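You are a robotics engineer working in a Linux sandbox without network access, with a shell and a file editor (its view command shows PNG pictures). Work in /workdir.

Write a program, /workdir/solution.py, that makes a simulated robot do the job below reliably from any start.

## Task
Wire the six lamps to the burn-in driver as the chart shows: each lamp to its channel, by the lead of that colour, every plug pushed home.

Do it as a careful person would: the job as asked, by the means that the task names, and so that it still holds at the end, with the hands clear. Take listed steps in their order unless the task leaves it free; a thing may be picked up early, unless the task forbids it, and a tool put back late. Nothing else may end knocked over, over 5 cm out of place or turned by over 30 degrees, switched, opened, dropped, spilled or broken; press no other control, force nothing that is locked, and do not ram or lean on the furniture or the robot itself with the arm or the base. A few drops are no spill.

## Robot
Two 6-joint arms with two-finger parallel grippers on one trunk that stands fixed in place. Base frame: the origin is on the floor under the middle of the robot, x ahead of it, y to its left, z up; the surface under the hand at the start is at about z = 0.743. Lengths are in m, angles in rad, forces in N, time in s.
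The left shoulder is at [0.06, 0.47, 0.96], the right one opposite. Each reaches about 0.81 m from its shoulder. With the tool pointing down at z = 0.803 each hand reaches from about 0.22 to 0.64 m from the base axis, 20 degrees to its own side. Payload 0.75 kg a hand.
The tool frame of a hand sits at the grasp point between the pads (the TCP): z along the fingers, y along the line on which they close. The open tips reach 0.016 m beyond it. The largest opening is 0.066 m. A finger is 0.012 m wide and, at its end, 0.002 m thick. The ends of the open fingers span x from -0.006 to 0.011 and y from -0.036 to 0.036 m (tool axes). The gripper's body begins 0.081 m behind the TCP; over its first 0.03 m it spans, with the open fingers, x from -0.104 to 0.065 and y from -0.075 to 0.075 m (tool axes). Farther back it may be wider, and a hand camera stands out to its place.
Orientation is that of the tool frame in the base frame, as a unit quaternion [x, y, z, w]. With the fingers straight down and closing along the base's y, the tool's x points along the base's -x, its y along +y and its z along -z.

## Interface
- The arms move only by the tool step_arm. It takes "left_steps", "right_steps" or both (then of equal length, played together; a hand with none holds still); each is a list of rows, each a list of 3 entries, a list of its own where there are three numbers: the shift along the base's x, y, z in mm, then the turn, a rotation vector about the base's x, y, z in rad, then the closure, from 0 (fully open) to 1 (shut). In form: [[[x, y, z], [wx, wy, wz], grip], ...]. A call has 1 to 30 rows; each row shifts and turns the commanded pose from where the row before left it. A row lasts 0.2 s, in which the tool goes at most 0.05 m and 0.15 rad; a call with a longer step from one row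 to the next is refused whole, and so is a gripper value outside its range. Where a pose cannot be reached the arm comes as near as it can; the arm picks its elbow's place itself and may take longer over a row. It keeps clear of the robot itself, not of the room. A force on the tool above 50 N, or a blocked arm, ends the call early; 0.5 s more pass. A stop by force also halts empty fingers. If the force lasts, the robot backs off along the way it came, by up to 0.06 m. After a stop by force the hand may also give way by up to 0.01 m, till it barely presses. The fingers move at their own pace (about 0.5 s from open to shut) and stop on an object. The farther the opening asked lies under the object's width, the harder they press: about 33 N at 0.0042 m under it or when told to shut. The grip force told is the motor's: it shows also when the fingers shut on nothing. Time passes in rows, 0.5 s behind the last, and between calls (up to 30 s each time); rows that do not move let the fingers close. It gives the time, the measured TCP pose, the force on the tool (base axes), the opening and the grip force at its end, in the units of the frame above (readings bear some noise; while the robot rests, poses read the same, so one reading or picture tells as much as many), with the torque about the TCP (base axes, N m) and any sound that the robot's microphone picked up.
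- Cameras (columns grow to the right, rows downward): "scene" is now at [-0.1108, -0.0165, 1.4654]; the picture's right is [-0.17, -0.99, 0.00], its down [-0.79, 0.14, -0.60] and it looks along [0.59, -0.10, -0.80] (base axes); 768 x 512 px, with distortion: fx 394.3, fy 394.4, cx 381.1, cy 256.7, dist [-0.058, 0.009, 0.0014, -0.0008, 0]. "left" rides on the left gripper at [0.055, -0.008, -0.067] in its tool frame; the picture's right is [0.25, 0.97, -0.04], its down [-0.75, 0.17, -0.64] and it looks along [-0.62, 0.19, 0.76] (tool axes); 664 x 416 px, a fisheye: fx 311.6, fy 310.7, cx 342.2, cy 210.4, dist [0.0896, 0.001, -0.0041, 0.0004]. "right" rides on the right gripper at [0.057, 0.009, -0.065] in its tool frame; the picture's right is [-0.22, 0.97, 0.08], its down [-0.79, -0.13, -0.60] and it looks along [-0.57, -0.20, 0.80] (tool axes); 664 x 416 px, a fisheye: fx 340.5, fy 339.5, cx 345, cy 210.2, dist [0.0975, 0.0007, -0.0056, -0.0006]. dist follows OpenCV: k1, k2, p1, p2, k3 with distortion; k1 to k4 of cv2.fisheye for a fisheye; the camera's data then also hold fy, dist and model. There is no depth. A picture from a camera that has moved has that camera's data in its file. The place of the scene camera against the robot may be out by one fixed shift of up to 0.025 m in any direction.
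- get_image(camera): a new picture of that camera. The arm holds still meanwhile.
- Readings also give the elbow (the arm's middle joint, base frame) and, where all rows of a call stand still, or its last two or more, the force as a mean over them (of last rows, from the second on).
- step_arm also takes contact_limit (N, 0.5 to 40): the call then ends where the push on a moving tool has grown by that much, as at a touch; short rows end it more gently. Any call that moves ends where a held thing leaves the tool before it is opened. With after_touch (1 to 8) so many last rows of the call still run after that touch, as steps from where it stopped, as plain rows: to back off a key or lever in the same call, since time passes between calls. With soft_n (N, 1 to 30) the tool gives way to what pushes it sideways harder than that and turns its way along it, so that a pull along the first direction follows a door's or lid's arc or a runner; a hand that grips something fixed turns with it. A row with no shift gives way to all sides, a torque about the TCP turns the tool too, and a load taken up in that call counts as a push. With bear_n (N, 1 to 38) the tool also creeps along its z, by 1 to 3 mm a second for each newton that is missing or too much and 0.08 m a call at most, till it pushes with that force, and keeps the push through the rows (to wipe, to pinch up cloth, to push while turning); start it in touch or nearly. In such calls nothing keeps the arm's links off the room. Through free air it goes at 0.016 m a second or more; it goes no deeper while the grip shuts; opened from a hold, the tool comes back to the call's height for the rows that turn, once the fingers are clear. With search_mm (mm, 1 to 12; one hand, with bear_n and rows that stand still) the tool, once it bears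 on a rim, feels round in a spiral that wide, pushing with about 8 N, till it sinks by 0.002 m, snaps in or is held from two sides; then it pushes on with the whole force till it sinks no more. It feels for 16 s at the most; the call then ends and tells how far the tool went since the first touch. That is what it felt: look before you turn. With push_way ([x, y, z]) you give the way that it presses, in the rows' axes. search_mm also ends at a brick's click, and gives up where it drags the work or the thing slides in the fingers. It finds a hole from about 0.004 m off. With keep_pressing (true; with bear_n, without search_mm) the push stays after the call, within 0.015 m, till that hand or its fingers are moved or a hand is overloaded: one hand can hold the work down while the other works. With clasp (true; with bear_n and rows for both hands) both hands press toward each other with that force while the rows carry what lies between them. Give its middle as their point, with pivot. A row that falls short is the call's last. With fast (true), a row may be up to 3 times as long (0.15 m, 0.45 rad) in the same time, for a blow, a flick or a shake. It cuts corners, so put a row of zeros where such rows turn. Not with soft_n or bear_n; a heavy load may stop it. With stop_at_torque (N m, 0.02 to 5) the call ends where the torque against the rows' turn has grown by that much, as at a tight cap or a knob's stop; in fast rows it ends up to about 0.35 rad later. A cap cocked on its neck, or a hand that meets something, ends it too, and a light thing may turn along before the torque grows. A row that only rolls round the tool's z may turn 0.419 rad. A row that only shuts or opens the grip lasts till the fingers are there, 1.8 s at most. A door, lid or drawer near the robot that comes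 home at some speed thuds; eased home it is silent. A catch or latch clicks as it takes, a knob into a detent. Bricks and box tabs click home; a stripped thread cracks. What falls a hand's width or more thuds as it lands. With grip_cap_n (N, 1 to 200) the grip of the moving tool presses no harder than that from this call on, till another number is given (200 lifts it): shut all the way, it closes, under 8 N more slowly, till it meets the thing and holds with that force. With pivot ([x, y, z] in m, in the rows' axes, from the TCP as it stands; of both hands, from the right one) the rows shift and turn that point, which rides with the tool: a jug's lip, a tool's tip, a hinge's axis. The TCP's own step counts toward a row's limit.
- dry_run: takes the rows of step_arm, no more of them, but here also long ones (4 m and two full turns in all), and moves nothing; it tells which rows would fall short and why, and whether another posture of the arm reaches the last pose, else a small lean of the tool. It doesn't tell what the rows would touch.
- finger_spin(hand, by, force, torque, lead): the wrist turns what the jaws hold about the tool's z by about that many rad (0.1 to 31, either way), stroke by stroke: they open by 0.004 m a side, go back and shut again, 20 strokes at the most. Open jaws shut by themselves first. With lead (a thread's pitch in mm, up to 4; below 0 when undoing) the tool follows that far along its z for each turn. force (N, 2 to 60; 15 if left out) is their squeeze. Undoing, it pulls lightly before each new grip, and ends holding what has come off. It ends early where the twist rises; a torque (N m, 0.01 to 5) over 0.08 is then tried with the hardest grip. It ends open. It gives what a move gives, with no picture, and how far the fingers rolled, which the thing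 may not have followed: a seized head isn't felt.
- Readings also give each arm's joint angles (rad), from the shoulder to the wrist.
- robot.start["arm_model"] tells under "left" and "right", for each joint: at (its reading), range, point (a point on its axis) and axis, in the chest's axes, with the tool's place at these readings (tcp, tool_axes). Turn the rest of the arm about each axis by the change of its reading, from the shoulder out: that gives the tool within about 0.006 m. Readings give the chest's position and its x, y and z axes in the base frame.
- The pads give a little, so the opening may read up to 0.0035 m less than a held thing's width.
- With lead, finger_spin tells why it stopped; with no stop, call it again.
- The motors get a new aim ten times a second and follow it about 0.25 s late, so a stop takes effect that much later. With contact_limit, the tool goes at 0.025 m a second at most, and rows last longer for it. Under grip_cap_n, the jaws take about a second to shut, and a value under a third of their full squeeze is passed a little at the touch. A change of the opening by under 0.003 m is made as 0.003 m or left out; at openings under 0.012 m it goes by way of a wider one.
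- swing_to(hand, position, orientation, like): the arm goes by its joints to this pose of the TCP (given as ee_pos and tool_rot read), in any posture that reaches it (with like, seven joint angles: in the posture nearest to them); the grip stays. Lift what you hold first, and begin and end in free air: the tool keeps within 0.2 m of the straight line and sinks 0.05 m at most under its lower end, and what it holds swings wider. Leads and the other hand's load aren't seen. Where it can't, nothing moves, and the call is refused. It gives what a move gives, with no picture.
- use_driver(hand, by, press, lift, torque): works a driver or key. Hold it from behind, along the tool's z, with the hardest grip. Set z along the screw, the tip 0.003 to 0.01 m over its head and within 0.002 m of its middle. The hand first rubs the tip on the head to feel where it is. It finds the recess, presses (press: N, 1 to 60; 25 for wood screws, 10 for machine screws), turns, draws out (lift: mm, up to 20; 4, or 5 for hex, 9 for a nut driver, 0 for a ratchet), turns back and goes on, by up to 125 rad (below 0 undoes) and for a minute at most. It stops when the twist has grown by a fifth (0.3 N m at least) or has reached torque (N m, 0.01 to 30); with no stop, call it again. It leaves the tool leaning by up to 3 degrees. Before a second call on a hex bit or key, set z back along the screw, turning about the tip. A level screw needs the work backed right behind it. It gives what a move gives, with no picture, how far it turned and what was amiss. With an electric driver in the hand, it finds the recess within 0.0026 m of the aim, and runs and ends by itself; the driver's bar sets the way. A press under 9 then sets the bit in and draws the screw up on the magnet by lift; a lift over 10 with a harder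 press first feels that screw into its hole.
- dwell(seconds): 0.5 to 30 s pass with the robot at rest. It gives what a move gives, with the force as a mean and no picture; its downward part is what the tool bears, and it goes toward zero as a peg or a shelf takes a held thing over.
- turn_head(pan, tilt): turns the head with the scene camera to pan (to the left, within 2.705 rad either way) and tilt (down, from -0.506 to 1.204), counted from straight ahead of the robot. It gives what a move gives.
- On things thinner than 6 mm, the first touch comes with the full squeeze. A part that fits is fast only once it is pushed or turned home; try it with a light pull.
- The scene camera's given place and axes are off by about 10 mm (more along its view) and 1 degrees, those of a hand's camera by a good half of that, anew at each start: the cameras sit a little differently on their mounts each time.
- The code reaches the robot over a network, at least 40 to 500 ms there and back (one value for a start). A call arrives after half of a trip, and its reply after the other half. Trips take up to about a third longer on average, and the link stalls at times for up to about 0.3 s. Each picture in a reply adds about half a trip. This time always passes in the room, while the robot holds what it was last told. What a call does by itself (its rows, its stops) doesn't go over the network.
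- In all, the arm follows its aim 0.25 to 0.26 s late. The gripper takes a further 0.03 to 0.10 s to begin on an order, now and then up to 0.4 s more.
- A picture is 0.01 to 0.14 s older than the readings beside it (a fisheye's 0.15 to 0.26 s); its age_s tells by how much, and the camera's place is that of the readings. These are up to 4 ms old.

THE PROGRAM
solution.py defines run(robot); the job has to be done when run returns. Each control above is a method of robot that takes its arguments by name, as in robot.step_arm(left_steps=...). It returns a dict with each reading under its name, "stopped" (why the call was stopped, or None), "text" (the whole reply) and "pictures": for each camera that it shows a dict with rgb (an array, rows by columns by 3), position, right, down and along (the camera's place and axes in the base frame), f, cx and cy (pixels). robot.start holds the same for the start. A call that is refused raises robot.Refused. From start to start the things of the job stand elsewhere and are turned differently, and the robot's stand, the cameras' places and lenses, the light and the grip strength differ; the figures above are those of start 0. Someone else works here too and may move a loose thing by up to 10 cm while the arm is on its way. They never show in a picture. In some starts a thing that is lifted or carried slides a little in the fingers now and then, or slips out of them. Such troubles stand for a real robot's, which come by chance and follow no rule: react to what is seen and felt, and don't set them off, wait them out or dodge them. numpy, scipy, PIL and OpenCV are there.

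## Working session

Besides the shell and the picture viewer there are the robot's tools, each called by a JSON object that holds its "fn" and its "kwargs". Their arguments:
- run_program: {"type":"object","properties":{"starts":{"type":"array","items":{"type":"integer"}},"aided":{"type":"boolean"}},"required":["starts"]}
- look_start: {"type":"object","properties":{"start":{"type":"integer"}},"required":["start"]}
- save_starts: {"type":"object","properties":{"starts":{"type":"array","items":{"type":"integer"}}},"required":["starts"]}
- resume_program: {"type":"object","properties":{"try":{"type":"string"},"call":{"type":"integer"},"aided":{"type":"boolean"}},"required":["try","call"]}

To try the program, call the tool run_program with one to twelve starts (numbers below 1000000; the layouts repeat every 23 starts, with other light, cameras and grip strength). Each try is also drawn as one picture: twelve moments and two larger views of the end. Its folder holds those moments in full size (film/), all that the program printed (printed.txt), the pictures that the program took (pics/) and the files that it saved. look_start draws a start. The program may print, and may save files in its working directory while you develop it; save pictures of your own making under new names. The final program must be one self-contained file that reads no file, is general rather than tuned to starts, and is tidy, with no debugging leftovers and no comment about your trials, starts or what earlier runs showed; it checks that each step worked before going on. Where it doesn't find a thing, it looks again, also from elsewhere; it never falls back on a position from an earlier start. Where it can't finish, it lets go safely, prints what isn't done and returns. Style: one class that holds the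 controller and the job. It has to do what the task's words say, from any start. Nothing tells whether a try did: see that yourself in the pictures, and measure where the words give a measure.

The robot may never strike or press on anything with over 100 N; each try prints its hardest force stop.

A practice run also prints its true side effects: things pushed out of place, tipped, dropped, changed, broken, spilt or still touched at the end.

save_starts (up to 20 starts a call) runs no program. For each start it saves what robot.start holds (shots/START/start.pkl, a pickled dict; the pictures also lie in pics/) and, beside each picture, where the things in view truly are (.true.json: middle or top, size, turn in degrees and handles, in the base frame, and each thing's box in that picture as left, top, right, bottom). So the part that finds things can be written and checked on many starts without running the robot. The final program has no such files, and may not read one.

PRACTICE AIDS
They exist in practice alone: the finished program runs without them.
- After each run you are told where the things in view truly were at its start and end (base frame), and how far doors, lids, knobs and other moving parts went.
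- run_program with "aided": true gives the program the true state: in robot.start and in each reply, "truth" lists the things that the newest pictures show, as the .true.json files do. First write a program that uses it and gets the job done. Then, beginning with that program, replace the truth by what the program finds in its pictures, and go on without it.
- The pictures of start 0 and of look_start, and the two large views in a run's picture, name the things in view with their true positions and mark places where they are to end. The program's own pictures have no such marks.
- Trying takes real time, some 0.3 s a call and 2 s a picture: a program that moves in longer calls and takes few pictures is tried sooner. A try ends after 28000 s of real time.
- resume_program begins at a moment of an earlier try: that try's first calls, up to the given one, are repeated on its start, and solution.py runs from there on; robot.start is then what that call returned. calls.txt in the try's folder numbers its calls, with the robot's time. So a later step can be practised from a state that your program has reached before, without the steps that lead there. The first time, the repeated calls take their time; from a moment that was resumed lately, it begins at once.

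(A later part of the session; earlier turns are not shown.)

```bash
cd /workdir && ls && wc -l src/*.py rec.py && cat src/p0_head.py
```

```text
D.pkl
ba.pkl
ba.py
ba2.pkl
ba2.py
base0.py
build.sh
chk.py
d2.py
deck.pkl
dev.py
e.py
e2.py
e3.py
e4.py
e5.py
ed.py
ex
ex.py
exp0.py
lg.py
lib.py
mkglyph.py
mont.py
pics
rec.py
reg0.pkl
reg23.pkl
runs
scenes.pkl
shots
sol.py
solution.py
src
src_013
src_014
src_015
src_old
start0
t1.py
t10.py
t11.py
t12.py
t13.py
t14.py
t15.py
t16.py
t17.py
t18.py
t19.py
t2.py
t20.py
t21.py
t22.py
t23.py
t24.py
t25.py
t26.py
t27.py
t3.py
t30.py
t31.py
t32.py
t33.py
t34.py
t35.py
t36.py
t4.py
t40.py
t41.py
t42.py
t43.py
t44.py
t45.py
t46.py
t47.py
t48.py
t49.py
t5.py
t50.py
t51.py
t52.py
t53.py
t54.py
t55.py
t56.py
t57.py
t58.py
t59.py
t6.py
t60.py
t61.py
t62.py
t63.py
t7.py
t8.py
t9.py
v
   52 src/p0_head.py
   44 src/p1_glyphs.py
  149 src/p2_geom.py
  166 src/p3_rig.py
  116 src/p4_arm.py
  288 src/p5_plug.py
   42 src/p6_chart.py
  281 src/p7_job.py
  424 src/p8_plan.py
   48 rec.py
 1610 total
"""Wires six lamps to the burn-in driver as the chart shows.

All work is done in the rig frame: its origin lies on the bench under the middle of the driver's front, x runs into
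the sockets, y to the left and z up. The parts' shapes are given at their nominal size; their true size is measured.
"""
from types import SimpleNamespace

import cv2
import numpy as np
from scipy.ndimage import gaussian_filter1d
from scipy.optimize import linear_sum_assignment
from scipy.spatial import KDTree
from scipy.spatial.transform import Rotation

HANDS = {"left": 1, "right": -1}

# The rig: a lamp box, the driver and a lamp box, with their fronts in one plane.
SOCKETS = dict(zip("ABC123456DEF", (0.35, 0.275, 0.2, 0.1, 0.06, 0.02, -0.02, -0.06, -0.1, -0.2, -0.275, -0.35)))
SOCKET_HEIGHT, FOOT = 0.043, 0.0045
BOXES = ((0.1645, 0.3855, 0.075, 1), (-0.128, 0.128, 0.094, -1), (-0.3855, -0.1645, 0.075, 1))  # y, y, top, shade

# A finger in the tool frame, y counted from its pad: the wedge of its end, and the bulk behind that.
FINGER_END = np.array([[8.66, 0, 16], [-1.24, 0, 16], [8.66, 1.8, 16], [-1.24, 1.8, 16],
                       [-15.74, 3.9, -25], [17, 3.9, -25], [17, 19.4, -25], [-12, 19.4, -25]]) / 1000
FINGER_BULK = np.array([[x, y, z] for y, z, xs in ((3.9, -25, (-16, 17)), (22, -25, (-16, 17)), (48, -42, (-22, 22)),
                                                   (8.6, -75, (-33, 27)), (52, -75, (-33, 27))) for x in xs]) / 1000
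CORNERS = np.mgrid[-1:2, -1:2, -1:2].reshape(3, -1).T
HAND_BODY = CORNERS * [0.085, 0.075, 0.015] + [-0.02, 0, -0.096]
CAMERA_BODY = CORNERS * [0.022, 0.022, 0.013] + [0, 0, -0.013]  # in the camera's frame
DECK_FRONT, DECK_TOP = 0.16, 0.845  # the robot's own deck in the base frame, with some room
GAP = 0.022  # the opening with which the fingers go round a plug
PINCH = np.array([0.0037, 0, 0.0135])  # where the middle of a held plug should be
FRICTION = np.array([2.7, 17.0, 6.5, 3.0, 4.0, 5.0]) / 1000  # how far each joint trails its command
STIFFNESS = np.array([140, 250, 320, 90, 200, 40])  # of each joint's motor, in N m per rad
USUAL_POSTURE = np.array([0.6, 0.5, 1.6, 0, 0.8, 0.4])
JOINT_LOW, JOINT_HIGH = [-2.9, -1.7, 0.6, -2.0, 0.2, -2.9], [2.9, 1.17, 3.0, 2.0, 2.1, 2.9]  # of postures to work in
ARM_PLAY = np.diag([0.0012] * 3 + [0.005] * 3 + [0]) ** 2  # what the calibration leaves of a hand camera's error
READING_NOISE = np.repeat([0.00005, 0.0012], 3)

# A plug in its own frame: x runs from the middle of the body to the pin.
PLUG_HALF = np.array([0.01376, 0.00626, 0.00626])
PIN_TIP, BOOT_END, PLUG_HEIGHT, CABLE_HEIGHT = 0.0232, -0.0255, 0.006, 0.002
TIPPED = 0.6  # the usual pitch of a plug that stands on its pin
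CABLE_STEP = 0.008
LEAD_LENGTH = 0.49
BLOOM = 0.6  # pixels by which a plug looks wider than it is
COLOURS = {"red": (0.62, 0.195, 0.185), "orange": (0.54, 0.305, 0.155), "yellow": (0.475, 0.40, 0.125),
           "green": (0.205, 0.495, 0.30), "blue": (0.17, 0.28, 0.55), "white": (0.333, 0.333, 0.333)}
MAP_CORNER, MAP_STEP, MAP_SIZE = np.array([0, 0.62]), 0.0015, (850, 310)  # the bench as seen from above

# The hand's x, z and lean for a row of views of the bench: the usual one, and two for a closer look.
LOOKOUTS = ((-0.25, 0.17, -0.36), (-0.16, 0.13, -0.15), (-0.3, 0.14, -0.55))
```

```bash
cd /workdir && cat src/p8_plan.py
```

```text
    # ------------------------------------------------------------ finding the leads

    def sockets_of(self, colour):
        return [name for name in self.chart if self.chart[name] == colour]

    def empty_sockets(self, colour):
        return [name for name in self.sockets_of(colour) if name not in self.home and name not in self.hanging]

    def plugged_colours(self):
        return [colour for colour in COLOURS if len(self.empty_sockets(colour)) < 2]

    def survey(self, x, z, lean):
        """Adds a row of views across the bench, with the loose plugs and the cables that they show."""
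        for arm in sorted(self.arms, key=lambda arm: arm.parked):
            inner, outer = self.from_base([[0.33, 0.04 * arm.side, 0.8]])[0, 1], 0.36 * arm.side
            row = np.linspace(inner, outer, int(abs(outer - inner) / z) + 2)
            arm.grip = 0.0
            for y in row[::-1] if arm.parked else row:
                self.travel(arm, [x, y, z, 0, 0, lean])
                view = self.look(arm, spans=())
                sort_colours(view, arm.white)
                view.plugs = [plug for colour in COLOURS if self.empty_sockets(colour)
                              for plug in find_plugs(view, colour, self.size, np.array([x + 0.08, y]), 0.23)]
                mark_cables(view, [plug for plug in view.plugs if plug.score > 0.6], self.size)
                del view.rgb, view.grey, view.masks, view.lights, view.bench
                self.views.append(view)

    def loose_plugs(self, guess):
        """The best seen plugs of each colour, as many as are not in a socket; with guess, also doubtful ones."""
        def doubt(plug):
            missed = sum(job.plug.colour == plug.colour and np.linalg.norm(job.planned[:3, 3] - plug.place) < 0.025
                         for job in self.failures)
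            return np.linalg.norm(plug.place - plug.eye) - plug.score + 0.1 * missed

        seen = [plug for view in self.views for plug in view.plugs if abs(plug.place[1]) < 0.52]
        seen = distinct(sorted(seen, key=doubt))
        plugs = []
        for colour in COLOURS:
            empty = self.empty_sockets(colour)
            own = [plug for plug in seen if plug.colour == colour][:len(empty) + guess]
            known = [plug.place for plug in own if plug.score > 0.85]
            known += [self.socket(name) for name in self.sockets_of(colour) if name not in empty]
            if guess and len(known) < 2:
                own += filter(None, [cable_end(self.views, colour, known)])
            plugs += own
        return plugs

    def inspect(self, arm, name):
        """Looks whether a socket is empty, has its plug home or has it hanging in it."""
        arm.grip, colour, socket, seat = 0.0, self.chart[name], self.socket(name), self.seat(name)[:3, 3]
        height, roll, lean = (0.1, 0, 0.12) if name.isalpha() else (0.09, -0.3 * arm.side, 0.38)
        for back in (0, 0.015, 0.03):
            self.travel(arm, [-0.035 - back, socket[1], height, 0, roll, lean + 4 * back])
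            view = self.look(arm)
            if view.sighting:
                break
        sort_colours(view, arm.white)
        view.slopes = slopes(view.grey, 1.2, 5)
        out, droop, yaw = np.vstack([grid([-0.002, 0, 0.002], [0], [0]),
                                     grid([0.004, 0.007], [0, 0.15, 0.3, 0.45], [-0.25, 0, 0.25])]).T
        plugs = pose(socket, np.c_[0 * out, -droop, yaw]) @ pose(seat - socket - np.outer(out, [1, 0, 0]))
        _, plug = match_plug(view, colour, plugs, grid([0], [-0.001, 0, 0.001], [0]), self.size)
        plug = fit_plug(view, colour, plug, [0.002, 0.001, 0.0003, 0.2, 0.02, 0.05], self.size)
        short = seat[0] - on_level(plug.eye, plug.place, seat[2])[0]
        self.note("inspect", name, round(plug.score, 2), np.r_[-short, (plug.place - seat)[1:]] * 1000, bool(view.sighting))
        self.unsure.discard(name)
        self.home.discard(name)
        self.hanging.pop(name, None)
        if plug.score > 0.45 and short < (0.0022 if name in self.clicked else 0.0011):
            self.home.add(name)
        elif plug.score > 0.55:
            plug.socket, self.hanging[name] = name, plug

    def inspect_unsure(self):
        for arm in sorted(self.arms, key=lambda arm: arm.parked):
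            for name in sorted(self.unsure, key=lambda name: SOCKETS[name] * arm.side, reverse=arm.parked):
                if min(arm.reach[name].values()) < np.inf:
                    self.inspect(arm, name)

    # ------------------------------------------------------------ choosing what to do next

    def best_roll(self, arm, socket, grip, most):
        """How awkward it is to push a plug home in this grip, stretching so far at most, and with which roll.

        A stretched arm reads its joints' friction as a large force, and is stopped before it has pushed hard enough.
        """
        rolls = -arm.side * np.linspace(0, 0.5, 6)
        tools = self.seat(socket) @ pose(turn=np.outer(rolls, [1, 0, 0])) @ grip
        stretches = self.stretch(arm, tools)
        costs = 0.5 * np.abs(rolls) + 15 * np.maximum(stretches - 0.53, 0)
        return next(((costs[i], rolls[i]) for i in np.argsort(costs) if stretches[i] < most and self.can_take(arm, tools[i])),
                    (np.inf, None))

    def learn_reach(self, arm):
        """For each socket and lean of the grip, how awkward it is for the arm; infinite where it doesn't reach."""
        arm.reach = {name: {lean: self.best_roll(arm, name, stance_pose([0, 0, 0, 0, 0, lean]), 0.57)[0]
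                            for lean in FIRM_LEANS} for name in SOCKETS}

    def socket_costs(self, arm, socket, others):
        """For each firm grip, what speaks against this arm filling the socket now: its reach, pushes that failed,
        and the other plugs on which the lead might come to lie."""
        y = self.socket(socket)[1]
        toward = np.sign(sum(self.socket(name)[1] - y for name in self.sockets_of(self.chart[socket])))
        buried = sum(ramp(plug.place[0], -0.17, -0.08) for plug in others if -0.05 < (plug.place[1] - y) * toward < 0.12)
        failed = sum(job.arm is arm and job.socket == socket and job.arrived for job in self.failures)
        return np.array([arm.reach[socket][lean] for lean in FIRM_GRIPS.leans]) + 1.5 * buried + 0.8 * failed

    def offers(self, arm, plug, others, handle, grips, costs, socket=None, along=0.0):
        """The few best jobs in which this arm takes a lead at the handle, so far along from its plug."""
        tools = handle @ grips.poses
        usable = np.flatnonzero((self.stretch(arm, tools) < 0.595) & np.isfinite(costs + grips.costs))
        usable = usable[self.has_room(arm, tools[usable])]
        if not len(usable):
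            return []
        tools, costs, tried = tools[usable], (costs + grips.costs)[usable], np.zeros(len(usable))
        blocked = clutter(self.views, plug.colour, self.plugged_colours(), others, tools, grips.gap) * (plug.socket is None)
        for job in self.failures:
            near = np.exp(-np.sum((job.planned - handle)[:3, 3] ** 2) / 0.015 ** 2) * (job.plug.colour == plug.colour)
            alike = np.exp(-np.sum((job.planned @ job.grip - tools)[:, :3, :3] ** 2, (1, 2)) / 0.2)
            tried += near * (0.5 + 0.4 * alike + 0.6 * (job.socket == socket))
        costs += (6 if along else 3.5) * blocked + tried + 0.1 * arm.parked + 8 * np.maximum(self.stretch(arm, tools) - 0.56, 0)
        return [SimpleNamespace(arm=arm, plug=plug, others=others, planned=handle, handle=handle,
                                grips=grips, grip=grips.poses[usable[i]], socket=socket, along=along, cost=costs[i],
                                tolerance=blocked[i] + 0.5 + 0.2 * tried[i], arrived=False) for i in np.argsort(costs)[:12]]

    def offers_for(self, plug, others):
        """Jobs that plug this plug in, and jobs that only move it to where that can be done.

        A plug that hangs in its socket is pushed on from behind its body, where it can't slip through the fingers.
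        If that has failed, it is drawn out and set in anew.
        """
        body = unrolled(plug.pose)
        if plug.socket:
            grips = SOCKET_GRIPS if sum(job.plug.socket == plug.socket for job in self.failures) % 2 else BOOT_GRIPS
            return [job for arm in self.arms for job in self.offers(
                arm, plug, others, body, grips, self.socket_costs(arm, plug.socket, []).min(), plug.socket)]
        cost = -2 * plug.place[0] + 3 * max(0.8 - plug.score, 0)
        urgency = ramp(plug.place[0], -0.14, -0.06)
        moves = [colour == plug.colour for colour, _ in self.spots]
        fills = [(arm, socket, self.socket_costs(arm, socket, others))
                 for arm in self.arms for socket in self.empty_sockets(plug.colour)]
        moving = cost + 1.0 + 0.25 * sum(moves) + (1 - 0.9 * urgency) * min(costs.min() for _, _, costs in fills)
        jobs = []
        if plug.score:
            for arm, socket, costs in fills:
                jobs += self.offers(arm, plug, others, body, FIRM_GRIPS, costs + cost - 0.5 * any(moves[-1:]), socket)
            for arm in self.arms:
                jobs += self.offers(arm, plug, others, body, BODY_GRIPS, moving)
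        boot = carry(body, np.array([[BOOT_END * self.size, 0, 0]]))[0]
        for step, handle in enumerate(follow_cable(self.views, plug.colour, boot, yaw_of(body) + np.pi)):
            along = (step + 1) * CABLE_STEP - BOOT_END
            dragging = moving + 0.5 + 8 * along + 20 * max(along - 0.2, 0) * (plug.colour in self.plugged_colours())
            if jobs and min(job.cost for job in jobs) < dragging - 1:
                break
            for arm in self.arms:
                jobs += self.offers(arm, plug, others, handle, CABLE_GRIPS, dragging, None, along)
        # Plugs near the rig go before leads hang over them, and of those the most awkward first.
        head_start = urgency * (1 + 1.2 * min([job.cost for job in jobs] + [4]))
        for job in jobs:
            job.cost -= head_start
        return jobs

    def find_spot(self, job):
        """Where the tool can put the lead down so that its plug lies free, in reach of an arm that can plug it in."""
        colour = job.plug.colour
        trials = grid(np.arange(-0.33, -0.09, 0.012), np.arange(-0.42, 0.43, 0.012),
                      [CABLE_HEIGHT if job.along else PLUG_HEIGHT], [0, -0.5, 0.5, -1, 1])
        places, yaws = trials[:, :3], trials[:, 3]
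        costs = 0.3 * np.abs(yaws) + 3 * np.abs(np.linalg.norm(places - job.handle[:3, 3], axis=1) - 0.05)
        if job.along < 0.07:  # the plug is lifted along
            plugs = yawed(places + job.along * heading(yaws), yaws)
        else:  # it is dragged once the cable is taut
            back = job.plug.place - places
            way = np.arctan2(back[:, 1], back[:, 0])
            plugs = yawed(places + heading(way) * np.minimum(np.linalg.norm(back, axis=1), job.along)[:, None], way)
            yaws = yaws + way
            costs += 8 * np.abs(places[:, 0] + 0.24)
        foreign = np.delete(cables_at(self.views, BENCH), list(COLOURS).index(colour), 1).max(1)
        taken = KDTree(np.vstack([BENCH[(foreign > 0.4) | (foreign < 0)], np.zeros(3)]))
        axes = carry(plugs, grid([-0.015, 0, 0.012], [0], [0]))
        room = np.minimum(taken.query(axes)[0], plug_distance(job.others, axes)).min(1)
        stretches = [self.stretch(arm, plugs @ FIRM_GRIPS.poses[0]) for arm in self.arms]
        costs += np.min([3 * ramp(stretches[arm.index], 0.5, 0.6) ** 2 + 5 * np.maximum(stretches[arm.index] - 0.6, 0)
                         + self.socket_costs(arm, name, []).min()
                         for arm in self.arms for name in self.sockets_of(colour) if name not in self.home], 0)
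        costs += 3 * ramp(room, 0.04, 0.005) ** 2 + 0.25 * np.abs(wrapped(yaws - yaw_of(job.handle)))
        costs += 40 * np.maximum(plugs[:, 0, 3] + 0.16, 0) + 40 * np.maximum(0.29 - self.to_base(plugs[:, :3, 3])[:, 0], 0)
        for other, place in self.spots:
            costs += (other == colour) * ramp(np.linalg.norm(places - place, axis=1), 0.06, 0)
        tools = yawed(places, yaws) @ job.grip
        usable = self.stretch(job.arm, tools) < 0.58
        for name in self.home.intersection(self.sockets_of(colour)):
            span = max(0.8 * (LEAD_LENGTH - job.along), np.linalg.norm(job.handle[:3, 3] - self.socket(name)))
            usable &= np.linalg.norm(places - self.socket(name), axis=1) < span
        tools = tools[usable][np.argsort(costs[usable])[:1000]]
        return next((tool for tool in tools[self.has_room(job.arm, tools)][:100] if self.can_take(job.arm, tool)), None)

    def choose_job(self):
        """Looks at the bench more and more closely, till there is a job that is good enough."""
        self.views = []
        for lookout, limit in zip(LOOKOUTS, (5, 5, np.inf)):
            self.survey(*lookout)
            plugs = self.loose_plugs(guess=limit == np.inf)
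            self.note("plugs", *(f"{p.colour[0]}{p.score * 100:.0f}({p.place[0] * 1000:.0f},{p.place[1] * 1000:.0f},{yaw_of(p.pose):.1f})" for p in plugs), "missing", 12 - len(plugs) - len(self.home) - len(self.hanging))
            jobs = [job for plug in plugs + list(self.hanging.values())
                    for job in self.offers_for(plug, [other for other in plugs if other is not plug])]
            for job in sorted(jobs, key=lambda job: job.cost)[:100]:
                if job.cost < limit and self.can_take(job.arm, job.handle @ job.grip):
                    job.spot = None if job.socket else self.find_spot(job)
                    if job.socket or job.spot is not None:
                        return job
        return None

    # ------------------------------------------------------------ handling the leads

    def refit(self, job):
        """Finds the job's handle anew from close by. Tells whether it can still be taken as planned."""
        arm, colour = job.arm, job.plug.colour
        view = self.look(arm)
        sort_colours(view, arm.white)
        if job.along:
            mark_cables(view, [], self.size)
            handle = refit_cable(view, colour, job.handle)
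        else:
            shifts = grid(range(-8, 9), range(-8, 9), [-3, 0, 3, 8, 14]) * 0.0015
            yaws, was = yaw_of(job.handle) + np.linspace(-0.45, 0.45, 7), -np.arcsin(job.plug.pose[2, 0])
            fits = [(place_plug(view, colour, job.plug.eye, job.plug.place, yaws + np.pi * flipped, pitch, shifts, self.size),
                     flipped, 0.15 * flipped + 0.1 * abs(pitch - was))
                    for flipped in (False, True) for pitch in (0, was if was > 0.4 else TIPPED)]
            plug, flipped, _ = max(fits, key=lambda fit: fit[0].score - fit[2])
            mark_cables(view, [plug], self.size)
            handle = unrolled(plug.pose) @ yawed(np.zeros(3), np.pi * flipped)
            self.note("   refit", round(plug.score, 2), round(-plug.pose[2, 0], 2), flipped, to_six(inv(job.handle) @ plug.pose) * 1000)
            if plug.score < 0.5 or flipped and job.socket:
                return False
            job.plug = plug
        if handle is None:
            return False
        job.handle = handle
        grips = pose(grid([0, -0.003, 0.003], [0], [0])) @ job.grip
        blocked = clutter([view], colour, [], [], handle @ grips, job.grips.gap) + [0, 0.1, 0.15]
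        blocked[~self.has_room(arm, pose([-0.003, 0, 0.003]) @ handle @ grips)] = np.inf
        job.grip = grips[np.argmin(blocked)]
        self.note("   blocked", blocked, round(job.tolerance, 2))
        return blocked.min() < job.tolerance

    def holds(self, job):
        least, largest = job.grips.widths
        return least < job.arm.opening / self.size < largest

    def pick(self, job):
        """Takes the lead at the job's handle. Tells whether it is in the fingers."""
        arm = job.arm
        arm.grip = closure(job.grips.gap)
        if not self.travel(arm, raised(self.stance(arm, job.handle @ job.grip), 0.052)):
            return False
        for height, within in ((0.022, 0.008), (0, 0.0025)):
            if not (job.plug.socket or self.refit(job)):
                return False
            if not self.settle(arm, raised(self.stance(arm, job.handle @ job.grip), height), within):
                return False
        if job.along:  # a cable is gripped with the fingertips just on the bench
            self.move(arm, raised(self.stance(arm), -0.005), pace=0.01)
            self.move(arm, raised(self.stance(arm), 0.0002), pace=0.01)
        job.held = inv(self.tool(arm)) @ job.handle
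        self.set_opening(arm, 0)
        self.note("   shut", arm.opening)
        return self.holds(job)

    def check_hold(self, job, at_socket=False):
        """Looks where the hand is and how the plug sits in it. Tells whether it can be plugged in like that."""
        arm, colour = job.arm, job.plug.colour
        view = self.look(arm)
        sort_colours(view, arm.white)
        near_finger = fingers(arm.opening, [FINGER_END])[int(arm.mount[1, 3] < 0)]
        view.camera, view.hidden = arm.mount, cover(view, inv(arm.mount), [near_finger], 2)
        view.slopes = slopes(view.grey, 1.2, 5)
        lean = np.arctan2(job.held[2, 0], -job.held[0, 0])
        squared = pose(job.held[:3, 3] * [1, 0, 1], [0, np.pi + lean, 0])
        _, slid = match_plug(view, colour, squared @ pose(turn=grid([0], np.linspace(-0.48, 0.48, 13), [0])),
                             grid(range(-12, 13), [0], range(-8, 9)) * 0.001, self.size)
        stayed, slid = (fit_plug(view, colour, plug, [0.002, 0.001, 0.002, 0.01, pitch, 0.02], self.size)
                        for plug, pitch in ((squared, 0.01), (slid, 0.05)))
        plug = slid if slid.score > max(stayed.score + 0.1, 0.75) else stayed
        job.held = plug.pose
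        along, _, above, _, _, lean = self.stance(arm, inv(job.held))
        self.note("   held", round(stayed.score, 2), round(slid.score, 2), self.stance(arm, inv(job.held)) * 1000, view.sighting and view.sighting.marks, arm.opening)
        showing = [colour for colour in COLOURS if colour != "white" or job.socket.isdigit()]
        if at_socket and lead_across(view, job.held, showing, self.size):
            self.note("DRAPED")
            return False
        return self.holds(job) and plug.score > 0.5 and -0.012 < along < 0.005 and above < 0.0045 and 0.28 < lean < 0.68

    def pin(self, job):
        """The tip of the held plug's pin, from the mouth of its socket."""
        return carry(self.tool(job.arm) @ job.held, np.array([[PIN_TIP * self.size, 0, 0]]))[0] - self.socket(job.socket)

    def aim(self, job, depth):
        """The stance that has the held plug's pin so deep in its socket."""
        plug = pose(self.socket(job.socket) + [depth - PIN_TIP * self.size, 0, 0], [job.roll, 0, 0])
        return self.stance(job.arm, plug @ inv(job.held))

    def push_home(self, job):
        """Pushes harder and harder till the plug snaps in or slips, and eases off. Tells whether it stays in."""
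        def push(force):
            return self.press(arm, self.aim(job, self.pin(job)[0] + 0.001), force, tip)

        arm, tip = job.arm, carry(job.held, np.array([[PIN_TIP * self.size, 0, 0]]))[0]
        self.snapped = False
        self.clicked.discard(job.socket)
        self.note("   pin", self.pin(job) * 1000, "roll", round(job.roll, 2), "stretch", round(float(self.stretch(arm, self.tool(arm))), 3))
        for force in range(4, 37, 4):
            pressed = push(force)
            self.note("   push", force, round(self.pin(job)[0] * 1000, 1), round(arm.force), self.snapped)
            depth = self.pin(job)[0]
            if self.snapped or not pressed or depth > 0.0125 or force >= 20 and depth < 0.0015:
                break
        if self.snapped and pressed and arm.force < 44:
            pressed = push(min(force, 15))
            self.note("   seat", round(self.pin(job)[0] * 1000, 1), round(arm.force))
        for easing in (min(force, 10), 2) if pressed else ():
            self.press(arm, self.stance(arm), easing, tip)
        if self.snapped:
            self.clicked.add(job.socket)
        return self.snapped or force >= 12 and depth > 0.0075 * self.size

    def bring(self, job):
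        """Draws the held plug's pin from under any lead, lifts it and takes it before its socket."""
        arm = job.arm
        drawn = pose([0, 0, 0.002] - 0.014 * heading(yaw_of(job.handle))) @ self.tool(arm)
        stance = self.stance(arm, drawn if self.has_room(arm, drawn) else None)
        if not self.move(arm, stance, raised(stance, 0.045)) or not self.check_hold(job):
            return False
        _, job.roll = self.best_roll(arm, job.socket, inv(job.held), 0.595)
        return job.roll is not None and self.travel(arm, raised(self.aim(job, -0.036), 0.02), self.aim(job, -0.024))

    def plug_in(self, job):
        """Sets the held plug into its socket and pushes it home. Tells whether it stays in."""
        arm = job.arm
        job.roll = self.stance(arm)[4]
        job.arrived = bool(job.plug.socket) or self.bring(job)
        if job.grips is BOOT_GRIPS:
            self.push_home(job)
            return True
        for _ in range(4 * job.arrived):
            if not (self.move(arm, self.aim(job, -0.018), pace=0.01) and self.check_hold(job)
                    and self.move(arm, self.aim(job, -0.01), pace=0.005) and self.check_hold(job, at_socket=True)
                    and all(self.move(arm, self.aim(job, depth), pace=0.005) for depth in (-0.005, 0.0005))):
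                return False
            if np.linalg.norm(self.pin(job)[1:]) < 0.002 and self.push_home(job):
                return True
            self.note("   AGAIN", self.pin(job) * 1000)
        return False

    def let_go(self, arm):
        """Opens the fingers and lifts them clear. Given room, they open wide early, so that no plug rides up in them."""
        self.set_opening(arm, GAP)
        stance = raised(self.stance(arm), 0.02)
        self.move(arm, stance)
        if self.has_room(arm, pose([0.02, 0, 0]) @ self.tool(arm)):
            self.set_opening(arm, 0.055)
        self.move(arm, raised(stance, max(0.085 - stance[2], 0)))

    def put_down(self, job):
        """Lays the held lead down on the job's spot. Tells whether it got there."""
        stance = self.stance(job.arm, job.spot)
        self.spots.append((job.plug.colour, stance[:3]))
        return self.travel(job.arm, raised(stance, 0.015)) and self.move(job.arm, raised(stance, 0.001), pace=0.01)

    def put_back(self, job):
        """Lays a plug that didn't go home on the bench again, if it is still in the fingers."""
        if job.arrived and not self.move(job.arm, self.aim(job, -0.04), pace=0.01):
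            return
        job.spot = self.find_spot(job)
        if job.spot is not None and job.arm.opening > 0.001:
            self.put_down(job)

    def do(self, job):
        arm = job.arm
        done = self.pick(job)
        if done and job.socket:
            done = self.plug_in(job)
            if not done:
                self.put_back(job)
            self.unsure.add(job.socket)
        elif done:
            done = self.put_down(job)
        self.let_go(arm)
        self.unsure.update(self.hanging)
        self.inspect_unsure()
        if not (job.socket in self.home if job.socket else done):
            self.failures.append(job)
            self.note("FAILED")

    def wire(self):
        """Does one job after another, till a last look at every socket finds all plugs home."""
        for arm in self.arms:
            self.learn_reach(arm)
        for _ in range(90):
            job = self.choose_job()
            if not job:
                return
            self.record(job)
            self.do(job)
            if len(self.home) == len(SOCKETS):
                self.unsure.update(SOCKETS)
                self.inspect_unsure()
            if len(self.home) == len(SOCKETS):
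                return

    def run(self):
        try:
            if self.survey_rig() and all(self.learn_arm(arm) for arm in self.arms[::-1]):
                self.wire()
        except self.robot.Refused as refusal:
            print("The robot refused a call:", refusal)
            for arm in self.arms:
                if not arm.parked:
                    self.let_go(arm)
        for arm in self.arms:
            self.park(arm)
        missing = sorted(set(SOCKETS) - self.home)
        print("Not done: no plug is home in " + ", ".join(missing) if missing else "All twelve plugs are home.")
```

```bash
cd /workdir && cat src/p7_job.py && cat rec.py
```

```text
class Wiring:
    """The controller and the job."""

    def __init__(self, robot):
        self.robot = robot
        self.arms = [SimpleNamespace(name=name, side=side, index=index, chain=make_chain(robot.start, name), grip=0.0,
                                     lead=np.zeros(6), sightings=[], fix=np.eye(4), parked=False)
                     for index, (name, side) in enumerate(HANDS.items())]
        self.expected = np.r_[0, 0, 0, 0, 1.0, np.zeros(48)]
        self.numbers = self.expected.copy()
        self.chart = {}  # socket: colour
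        self.home = set()  # the sockets that have their plug
        self.hanging = {}  # socket: a plug that is in it, but not home
        self.unsure = set()  # the sockets that have to be looked at
        self.clicked = set()  # the sockets whose plug was heard to snap in
        self.snapped = False
        self.views = []  # of the bench as it is now
        self.failures = []  # jobs that went wrong
        self.spots = []  # where leads were put down: colour, place
        self.take_readings(robot.start)

    # ------------------------------------------------------------ where the hands are

    @property
    def size(self):
        return self.numbers[4]

    def take_readings(self, reply):
        self.stopped = reply.get("stopped")
        self.snapped |= "snap" in str(reply.get("heard"))
        if "pop" in str(reply.get("heard")):
            self.unsure |= self.home
        for arm in self.arms:
            told = pose(reply[arm.name + "_ee_pos"], Rotation.from_quat(reply[arm.name + "_tool_rot"]).as_rotvec())
            rough = np.array(reply[arm.name + "_joint angles"])[JOINTS]
            arm.joints = solve(lambda joints: to_six(inv(told) @ forward(arm.chain, joints)) / READING_NOISE,
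                               rough, np.full(6, 0.0006), rough, rounds=1, soft=1e3)[0]
            arm.opening = reply[arm.name + "_opening"]
            arm.force = np.linalg.norm(reply[arm.name + "_contact_force"])

    def true_pose(self, arm, joints, part=np.eye(4), numbers=None):
        """Where the tool, or a part on it, truly is in the rig frame at these joint readings.

        The numbers are the rig's place, turn and size, and for each arm the joints' offsets, their sag under the
        hand's weight, their errors of scale, and the twist of the hand on the wrist.
        """
        numbers = self.numbers if numbers is None else numbers
        offset, sag, gain, twist = np.split(numbers[..., 5 + 24 * arm.index:29 + 24 * arm.index], 4, -1)
        bent = joints + offset + sag * gravity_levers(arm.chain, joints) + gain * np.sin(joints - USUAL_POSTURE)
        return inv(yawed(numbers[..., :3], numbers[..., 3])) @ forward(arm.chain, bent) @ from_six(twist) @ part

    def from_base(self, points):
        return carry(inv(yawed(self.numbers[:3], self.numbers[3])), np.array(points, float))

    def to_base(self, points):
        return carry(yawed(self.numbers[:3], self.numbers[3]), np.array(points, float))

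    def socket(self, name):
        return sized(np.array([[0, SOCKETS[name], SOCKET_HEIGHT]]), self.size)[0]

    def seat(self, name):
        """The pose of a plug that is home in a socket."""
        return pose(self.socket(name) - [PLUG_HALF[0] * self.size, 0, 0])

    def tool(self, arm):
        return arm.fix @ self.true_pose(arm, arm.joints)

    def stance(self, arm, tool=None):
        """The stance for a pose of the tool; by default the present one."""
        tool = self.tool(arm) if tool is None else tool
        yaw, roll, pitch = Rotation.from_matrix(tool[:3, :3]).as_euler("ZXY")
        yaw = wrapped(yaw + 0.9 * arm.side) - 0.9 * arm.side
        return np.r_[carry(tool, PINCH[None])[0], yaw, roll, wrapped(np.pi - pitch)]

    def posture(self, arm, stance, near=None):
        """Joint readings for a stance, or None if it is out of reach."""
        if near is None:
            ahead, aside, _ = self.to_base([stance[:3]])[0] - arm.chain.points[0]
            waist = -arm.side * np.arctan2(aside, ahead)
            near = [waist, 0.6, 1.6, 0, 0.9, wrapped(waist + arm.side * (stance[3] + self.numbers[3]))]
        return inverse(lambda joints: arm.fix @ self.true_pose(arm, joints), stance_pose(stance), near)

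    def can_take(self, arm, tool):
        """Whether the arm has a sound posture for this pose of the tool."""
        joints = self.posture(arm, self.stance(arm, tool))
        if joints is None or meets_deck(carry(forward(arm.chain, joints), arm.points)):
            return False
        return np.all((JOINT_LOW < wrapped(joints)) & (wrapped(joints) < JOINT_HIGH))

    def stretch(self, arm, tools):
        """How far the wrist is from the shoulder, for a stack of tool poses."""
        wrist = carry(inv(arm.chain.tool), arm.chain.points[4:5])
        return np.linalg.norm(self.to_base(carry(tools, wrist))[..., 0, :] - arm.chain.points[1], axis=-1)

    def has_room(self, arm, tools):
        """For a stack of tool poses: whether the hand keeps off the rig, its plugs, the bench and the robot's deck."""
        points = carry(tools, arm.points)
        x, y, z = np.moveaxis(points, -1, 0)
        hits = (x > -0.006) & (z < np.where(np.abs(y) < 0.14, 0.105, 0.145)) | (x > 0.1) | (np.abs(y) > 0.56)
        hits |= (z < 0.008) & (arm.points[:, 2] < -0.02)
        for name in self.home:
            hits |= (x > -0.052) & (z < 0.056) & (np.abs(y - self.socket(name)[1]) < 0.018)
        return ~hits.any(-1) & ~meets_deck(self.to_base(points))

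    # ------------------------------------------------------------ moving

    def command(self, arm, aims, rest):
        """Takes the motors' aim through these joint angles. Tells whether that ran without a stop."""
        rows = []
        for aim in aims:
            before, after = forward(arm.chain, np.array([arm.aim, aim]))
            shift, turn = (after - before)[:3, 3] * 1000, to_six(after @ inv(before))[3:]
            parts = int(max(np.linalg.norm(shift) / 49, np.linalg.norm(turn) / 0.148)) + 1
            rows += [[(shift / parts).tolist(), (turn / parts).tolist(), arm.grip]] * parts
            arm.aim = aim
        rows += [[[0, 0, 0], [0, 0, 0], arm.grip]] * rest
        for first in range(0, len(rows), 30):
            self.take_readings(self.robot.step_arm(**{arm.name + "_steps": rows[first:first + 30]}))
            if self.stopped:
                arm.aim, arm.lead = arm.joints, np.zeros(6)
                return False
        return True

    def drive(self, arm, path, rest):
        """Plays a path of joint readings. Each joint is commanded ahead by what its friction holds back."""
        arm.aim, last, aims = arm.joints + arm.lead, arm.joints, []
        for joints in path:
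            arm.lead = np.clip(arm.lead + FRICTION * (joints - last) / 0.0006, -FRICTION, FRICTION)
            aims.append(joints + arm.lead)
            last = joints
        return self.command(arm, aims, rest)

    def move(self, arm, *stances, pace=0.04):
        """Goes through the stances on straight lines, by pace a row. Tells whether that ran without a stop."""
        here, joints, path = self.stance(arm), arm.joints, []
        for stance in stances:
            change = np.array(stance, float) - here
            end = self.posture(arm, stance)
            if end is not None:
                wrist_turn = arm.side * (wrapped(end[5]) - joints[5])
                change[3] = wrist_turn + wrapped(change[3] - wrist_turn)
            length = max(np.linalg.norm(change[:3]), 0.28 * np.linalg.norm(change[3:]))
            count = int(max(1.57 * length / pace, np.sqrt(length / 0.002))) + 1
            for share in np.sin(np.arange(1, count + 1) / count * np.pi / 2) ** 2:
                found = self.posture(arm, here + share * change, joints)
                if found is not None:
                    joints = np.clip(found, arm.chain.limits[:, 0] + 0.025, arm.chain.limits[:, 1] - 0.025)
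                    path.append(joints)
            here = here + change
        arm.parked = False
        return self.drive(arm, path, rest=1 if pace > 0.02 else 2)

    def travel(self, arm, stance, *further):
        """Goes up, across and down to a stance, as low as the hand has room, with the other arm out of the way."""
        self.park(self.arms[1 - arm.index])
        here = self.stance(arm)
        for height in (0.068, 0.1, 0.13, 0.16, 0.19):
            route = [raised(end, max(height - end[2], 0)) for end in (here, stance)]
            if self.has_room(arm, stance_pose(np.linspace(*route, 20)))[1:-1].all():
                break
        return self.move(arm, *route, stance, *further)

    def settle(self, arm, stance, within):
        """Goes the last bit to a stance, and corrects it. Tells whether the hand came about that near."""
        for slack in (1, 1.2, 1.4, 1.6):
            if not self.move(arm, stance, pace=0.01):
                return False
            if np.linalg.norm((self.stance(arm) - stance)[:3]) < slack * within:
                return True
        return False

    def press(self, arm, stance, force, point):
        """Aims at a stance with the motors wound up so that this point of the tool pushes straight along x."""
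        joints = self.posture(arm, stance, arm.joints)
        behind = self.posture(arm, stance - [0.001, 0, 0, 0, 0, 0], arm.joints)
        if joints is None or behind is None:
            return False
        depths = self.true_pose(arm, joints + np.vstack([np.zeros(6), 1e-5 * np.eye(6)]), pose(point))[:, 0, 3]
        arm.lead = FRICTION * np.clip((joints - behind) / 0.0002, -1, 1) * np.clip(force / 4, -1, 1)
        aim = joints + arm.lead + force * (depths[1:] - depths[0]) / 1e-5 / STIFFNESS
        return self.command(arm, np.linspace(arm.aim, aim, 5)[1:], rest=2)

    def set_opening(self, arm, opening):
        arm.grip = closure(opening)
        self.drive(arm, [], rest=2)

    def park(self, arm):
        if not arm.parked:
            arm.grip = 0.0
            self.move(arm, np.r_[self.from_base([[0.27, 0.4 * arm.side, 1.02]])[0], -self.numbers[3], 0, 0])
            arm.parked = True

    # ------------------------------------------------------------ looking

    def picture(self, arm):
        view = make_view(self.robot.get_image(camera=arm.name)["pictures"][arm.name])
        view.opening = arm.opening
        return view

    def look(self, arm, spans=(0.008, 0.02), aheads=(0,)):
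        """A picture of a hand camera with its pose in the rig frame. Where the rig shows, that corrects the arm.

        The camera is sought within the spans of where it should be, or of places so far ahead of that.
        """
        view = self.picture(arm)
        view.hidden = cover(view, inv(arm.mount), fingers(arm.opening), 4)
        modelled = self.true_pose(arm, arm.joints, arm.mount)
        tries = (locate_camera(view, pose([x, 0, 0]) @ modelled, self.size, span) for x in aheads for span in spans)
        view.sighting = next(filter(None, tries), None)
        arm.fix = np.eye(4)
        if view.sighting:
            weight = inv(view.sighting.doubt + ARM_PLAY)
            arm.sightings.append((arm.joints, view.sighting.camera, view.sighting.size, np.linalg.cholesky(weight).T))
            self.calibrate()
            modelled = self.true_pose(arm, arm.joints, arm.mount)
            error = np.r_[to_six(inv(modelled) @ view.sighting.camera), view.sighting.size - self.size]
            arm.fix = modelled @ from_six(ARM_PLAY @ weight @ error) @ inv(modelled)
        view.camera = arm.fix @ modelled
        return view

    def calibrate(self):
        """Fits the rig's place and the arms' errors to all sightings of the rig."""
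        records = [(arm, *map(np.array, zip(*arm.sightings))) for arm in self.arms if arm.sightings]

        def residuals(stack):
            errors = [weights @ np.dstack([to_six(inv(seen) @ self.true_pose(arm, joints, arm.mount, stack[:, None])),
                                           stack[:, 4:5] - sizes])[..., None] for arm, joints, seen, sizes, weights in records]
            return np.hstack([error.reshape(len(stack), -1) for error in errors])

        arm_spread = np.r_[0.02, 0.02, 0.02, 0.05, 0.04, 0.05, [0.04] * 6, [0.012] * 6, [0.003] * 3, [0.015] * 3]
        spread = np.r_[0.03, 0.03, 0.015, 0.02, 0.02, arm_spread, arm_spread]
        self.numbers = solve(residuals, self.numbers, spread, self.expected, soft=3.0)[0]

    def survey_rig(self):
        """Finds the rig and reads the chart with the scene camera, the arms out of its way."""
        for arm in self.arms:
            self.park(arm)
        for pan, tilt in ((0.1, 0.8), (0.4, 0.8), (-0.2, 0.8), (0.1, 0.6), (0.1, 1.0)):
            self.take_readings(self.robot.turn_head(pan=pan, tilt=tilt))
            view = make_view(self.robot.get_image(camera="scene")["pictures"]["scene"])
            score, rig = find_rig(view, 0.743)
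            if score > 0.6:
                self.expected[:5] = self.numbers[:5] = rig
                self.chart = read_chart(view, inv(yawed(rig[:3], rig[3])) @ view.told)
                if self.chart:
                    return True
        return False

    def learn_arm(self, arm):
        """Finds the camera's place on the hand, then the arm's errors and the camera's white from views of the rig."""
        def at(base_y, x, z, yaw, roll, lean):
            y = np.clip(self.from_base([[0.45, base_y * arm.side, 0.8]])[0, 1], -0.3, 0.3)
            return [x, y, z, yaw * arm.side, roll * arm.side, lean]

        self.park(self.arms[1 - arm.index])
        mounts = []
        for stance in (at(0.2, -0.24, 0.18, 0, 0, -0.1), at(0.3, -0.26, 0.16, 0, 0, -0.4), at(0.1, -0.2, 0.2, 0, 0, 0.2)):
            self.move(arm, stance)
            views = []
            for opening in (0.016, 0.038, 0.066):
                self.set_opening(arm, opening)
                views.append(self.picture(arm))
            mounts.append(fit_mount(views, inv(forward(arm.chain, arm.joints)) @ views[-1].told))
            self.note("mount", round(mounts[-1][1], 2))
            if mounts[-1][1] > 0.4:
                break
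        arm.mount, _ = max(mounts, key=lambda mount: mount[1])
        arm.points = hand_points(arm.mount)
        views = []
        for stance in (at(0.17, -0.14, 0.13, 0, 0, 0.35), at(0.28, -0.1, 0.08, 0, 0, 0.3),
                       at(0.05, -0.085, 0.07, 0, -0.3, 0.45), at(0.1, -0.16, 0.07, -0.9, 0, 0.45),
                       at(0.2, -0.2, 0.09, 0.6, 0, 0.3), at(0.12, -0.11, 0.1, 0, 0, 0.4),
                       at(0.24, -0.13, 0.1, -0.4, 0, 0.4), at(0.33, -0.12, 0.09, 0.3, 0, 0.4)):
            if len(arm.sightings) < 5:
                self.move(arm, stance if arm.sightings else [min(stance[0], -0.14), *stance[1:]])
                views.append(self.look(arm, (0.021, 0.05) if arm.sightings else (0.05,), (0, 0.03, -0.03)))
        arm.white = find_white(views, self.size)
        self.note("sightings", [v.sighting and v.sighting.marks for v in views])
        return len(arm.sightings) >= 3


import pickle as _pk, sys as _sys, time as _time, traceback as _tb, re as _re
np.set_printoptions(linewidth=200, formatter={'float': lambda x: '%.1f' % x})
_out = open('out.txt', 'w')
def say(*a): print(*a, file=_out, flush=True)
class Recorder:
    def __init__(s, robot):
        s.r = robot; s.start = robot.start; s.Refused = robot.Refused; s.f = open('rec.pkl', 'wb'); s.n = 0
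        _pk.dump(('start', {}, robot.start), s.f)
    def __getattr__(s, name):
        def call(**k):
            r = getattr(s.r, name)(**k); s.n += 1
            q = dict(r); q['pictures'] = {c: dict(p, rgb=cv2.imencode('.jpg', np.asarray(p['rgb'])[..., ::-1], [cv2.IMWRITE_JPEG_QUALITY, 97, cv2.IMWRITE_JPEG_SAMPLING_FACTOR, cv2.IMWRITE_JPEG_SAMPLING_FACTOR_444])[1]) for c, p in r['pictures'].items()}
            _pk.dump((name, k, q), s.f); s.f.flush()
            extra = [l for l in r['text'].split('\n') if not l.startswith(('left_', 'right_', 'chest', 'head', 'clock', 'left joints', 'right joints', 'taken', 'stops so far', 'heard: snap'))]
            if extra: say(s.n, '   CALL', *extra)
            return r
        return call
class Dev(Wiring):
    looks = open('looks.pkl', 'wb')
    def note(s, *a): say(s.robot.n, *a)
    def look(s, arm, *a, **k):
        v = super().look(arm, *a, **k); v.call = s.robot.n; v.small = np.uint8(v.rgb)
        _pk.dump(dict(call=v.call, hand=arm.name, camera=v.camera, mount=arm.mount, opening=arm.opening, white=getattr(arm, 'white', None), numbers=s.numbers, sighting=v.sighting, home=set(s.home), joints=arm.joints), s.looks); s.looks.flush()
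        return v
    def record(s, job):
        s.note("JOB", job.arm.name, job.plug.colour, job.socket, round(job.along, 3), round(job.cost, 2), round(job.tolerance, 2), (s.stance(job.arm, job.handle @ job.grip) * 1000).astype(int), job.spot is not None and (s.stance(job.arm, job.spot)[[0, 1, 3]] * 1000).astype(int))
        P = grid(np.arange(0.02, -0.38, -0.001), np.arange(0.5, -0.5, -0.001), [0.003]).reshape(400, 1000, 3)
        im = np.zeros((400, 1000, 3), np.uint8); best = np.full((400, 1000), np.inf)
        for v in s.views:
            loc = carry(inv(v.camera), P); px = project(v, loc); d = np.linalg.norm(loc, axis=-1); b = (d < best) & (sample(1 - v.hidden, px) > .9)
            im[b] = sample(v.small, px)[b][:, ::-1]; best[b] = d[b]
        f = lambda p: (int((0.5 - p[1]) * 1000), int((0.02 - p[0]) * 1000))
        for p in job.others + [job.plug]: cv2.circle(im, f(carry(p.pose, np.array([[.026, 0, 0]]))[0]), 2, (0, 0, 0), -1)
        for T, col in ((job.handle @ job.grip, (255, 0, 255)), (getattr(job, 'spot', None), (255, 255, 0))):
            if T is not None:
                for sd in (1, -1): cv2.line(im, *map(f, carry(T, np.array([[-.002, sd * .012, .014], [.01, sd * .012, .014]]))), col, 2)
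                cv2.circle(im, f((T @ job.arm.mount)[:3, 3]), 4, col, 1)
        cv2.putText(im, '%d %s %s %s' % (s.robot.n, job.arm.name, job.plug.colour, job.socket), (5, 390), 0, .6, (255, 255, 255), 1)
        cv2.imwrite('job%04d.jpg' % s.robot.n, im)
def run(robot):
    t = _time.time()
    d = Dev(Recorder(robot))
    try: d.run()
    except Exception: say(_tb.format_exc())
    d.note("END", sorted(set(SOCKETS) - d.home), len(d.failures), len(d.spots))
    say('real', round(_time.time() - t), 'cpu', round(_time.process_time()), 'MB', __import__('resource').getrusage(0).ru_maxrss // 1024)
```

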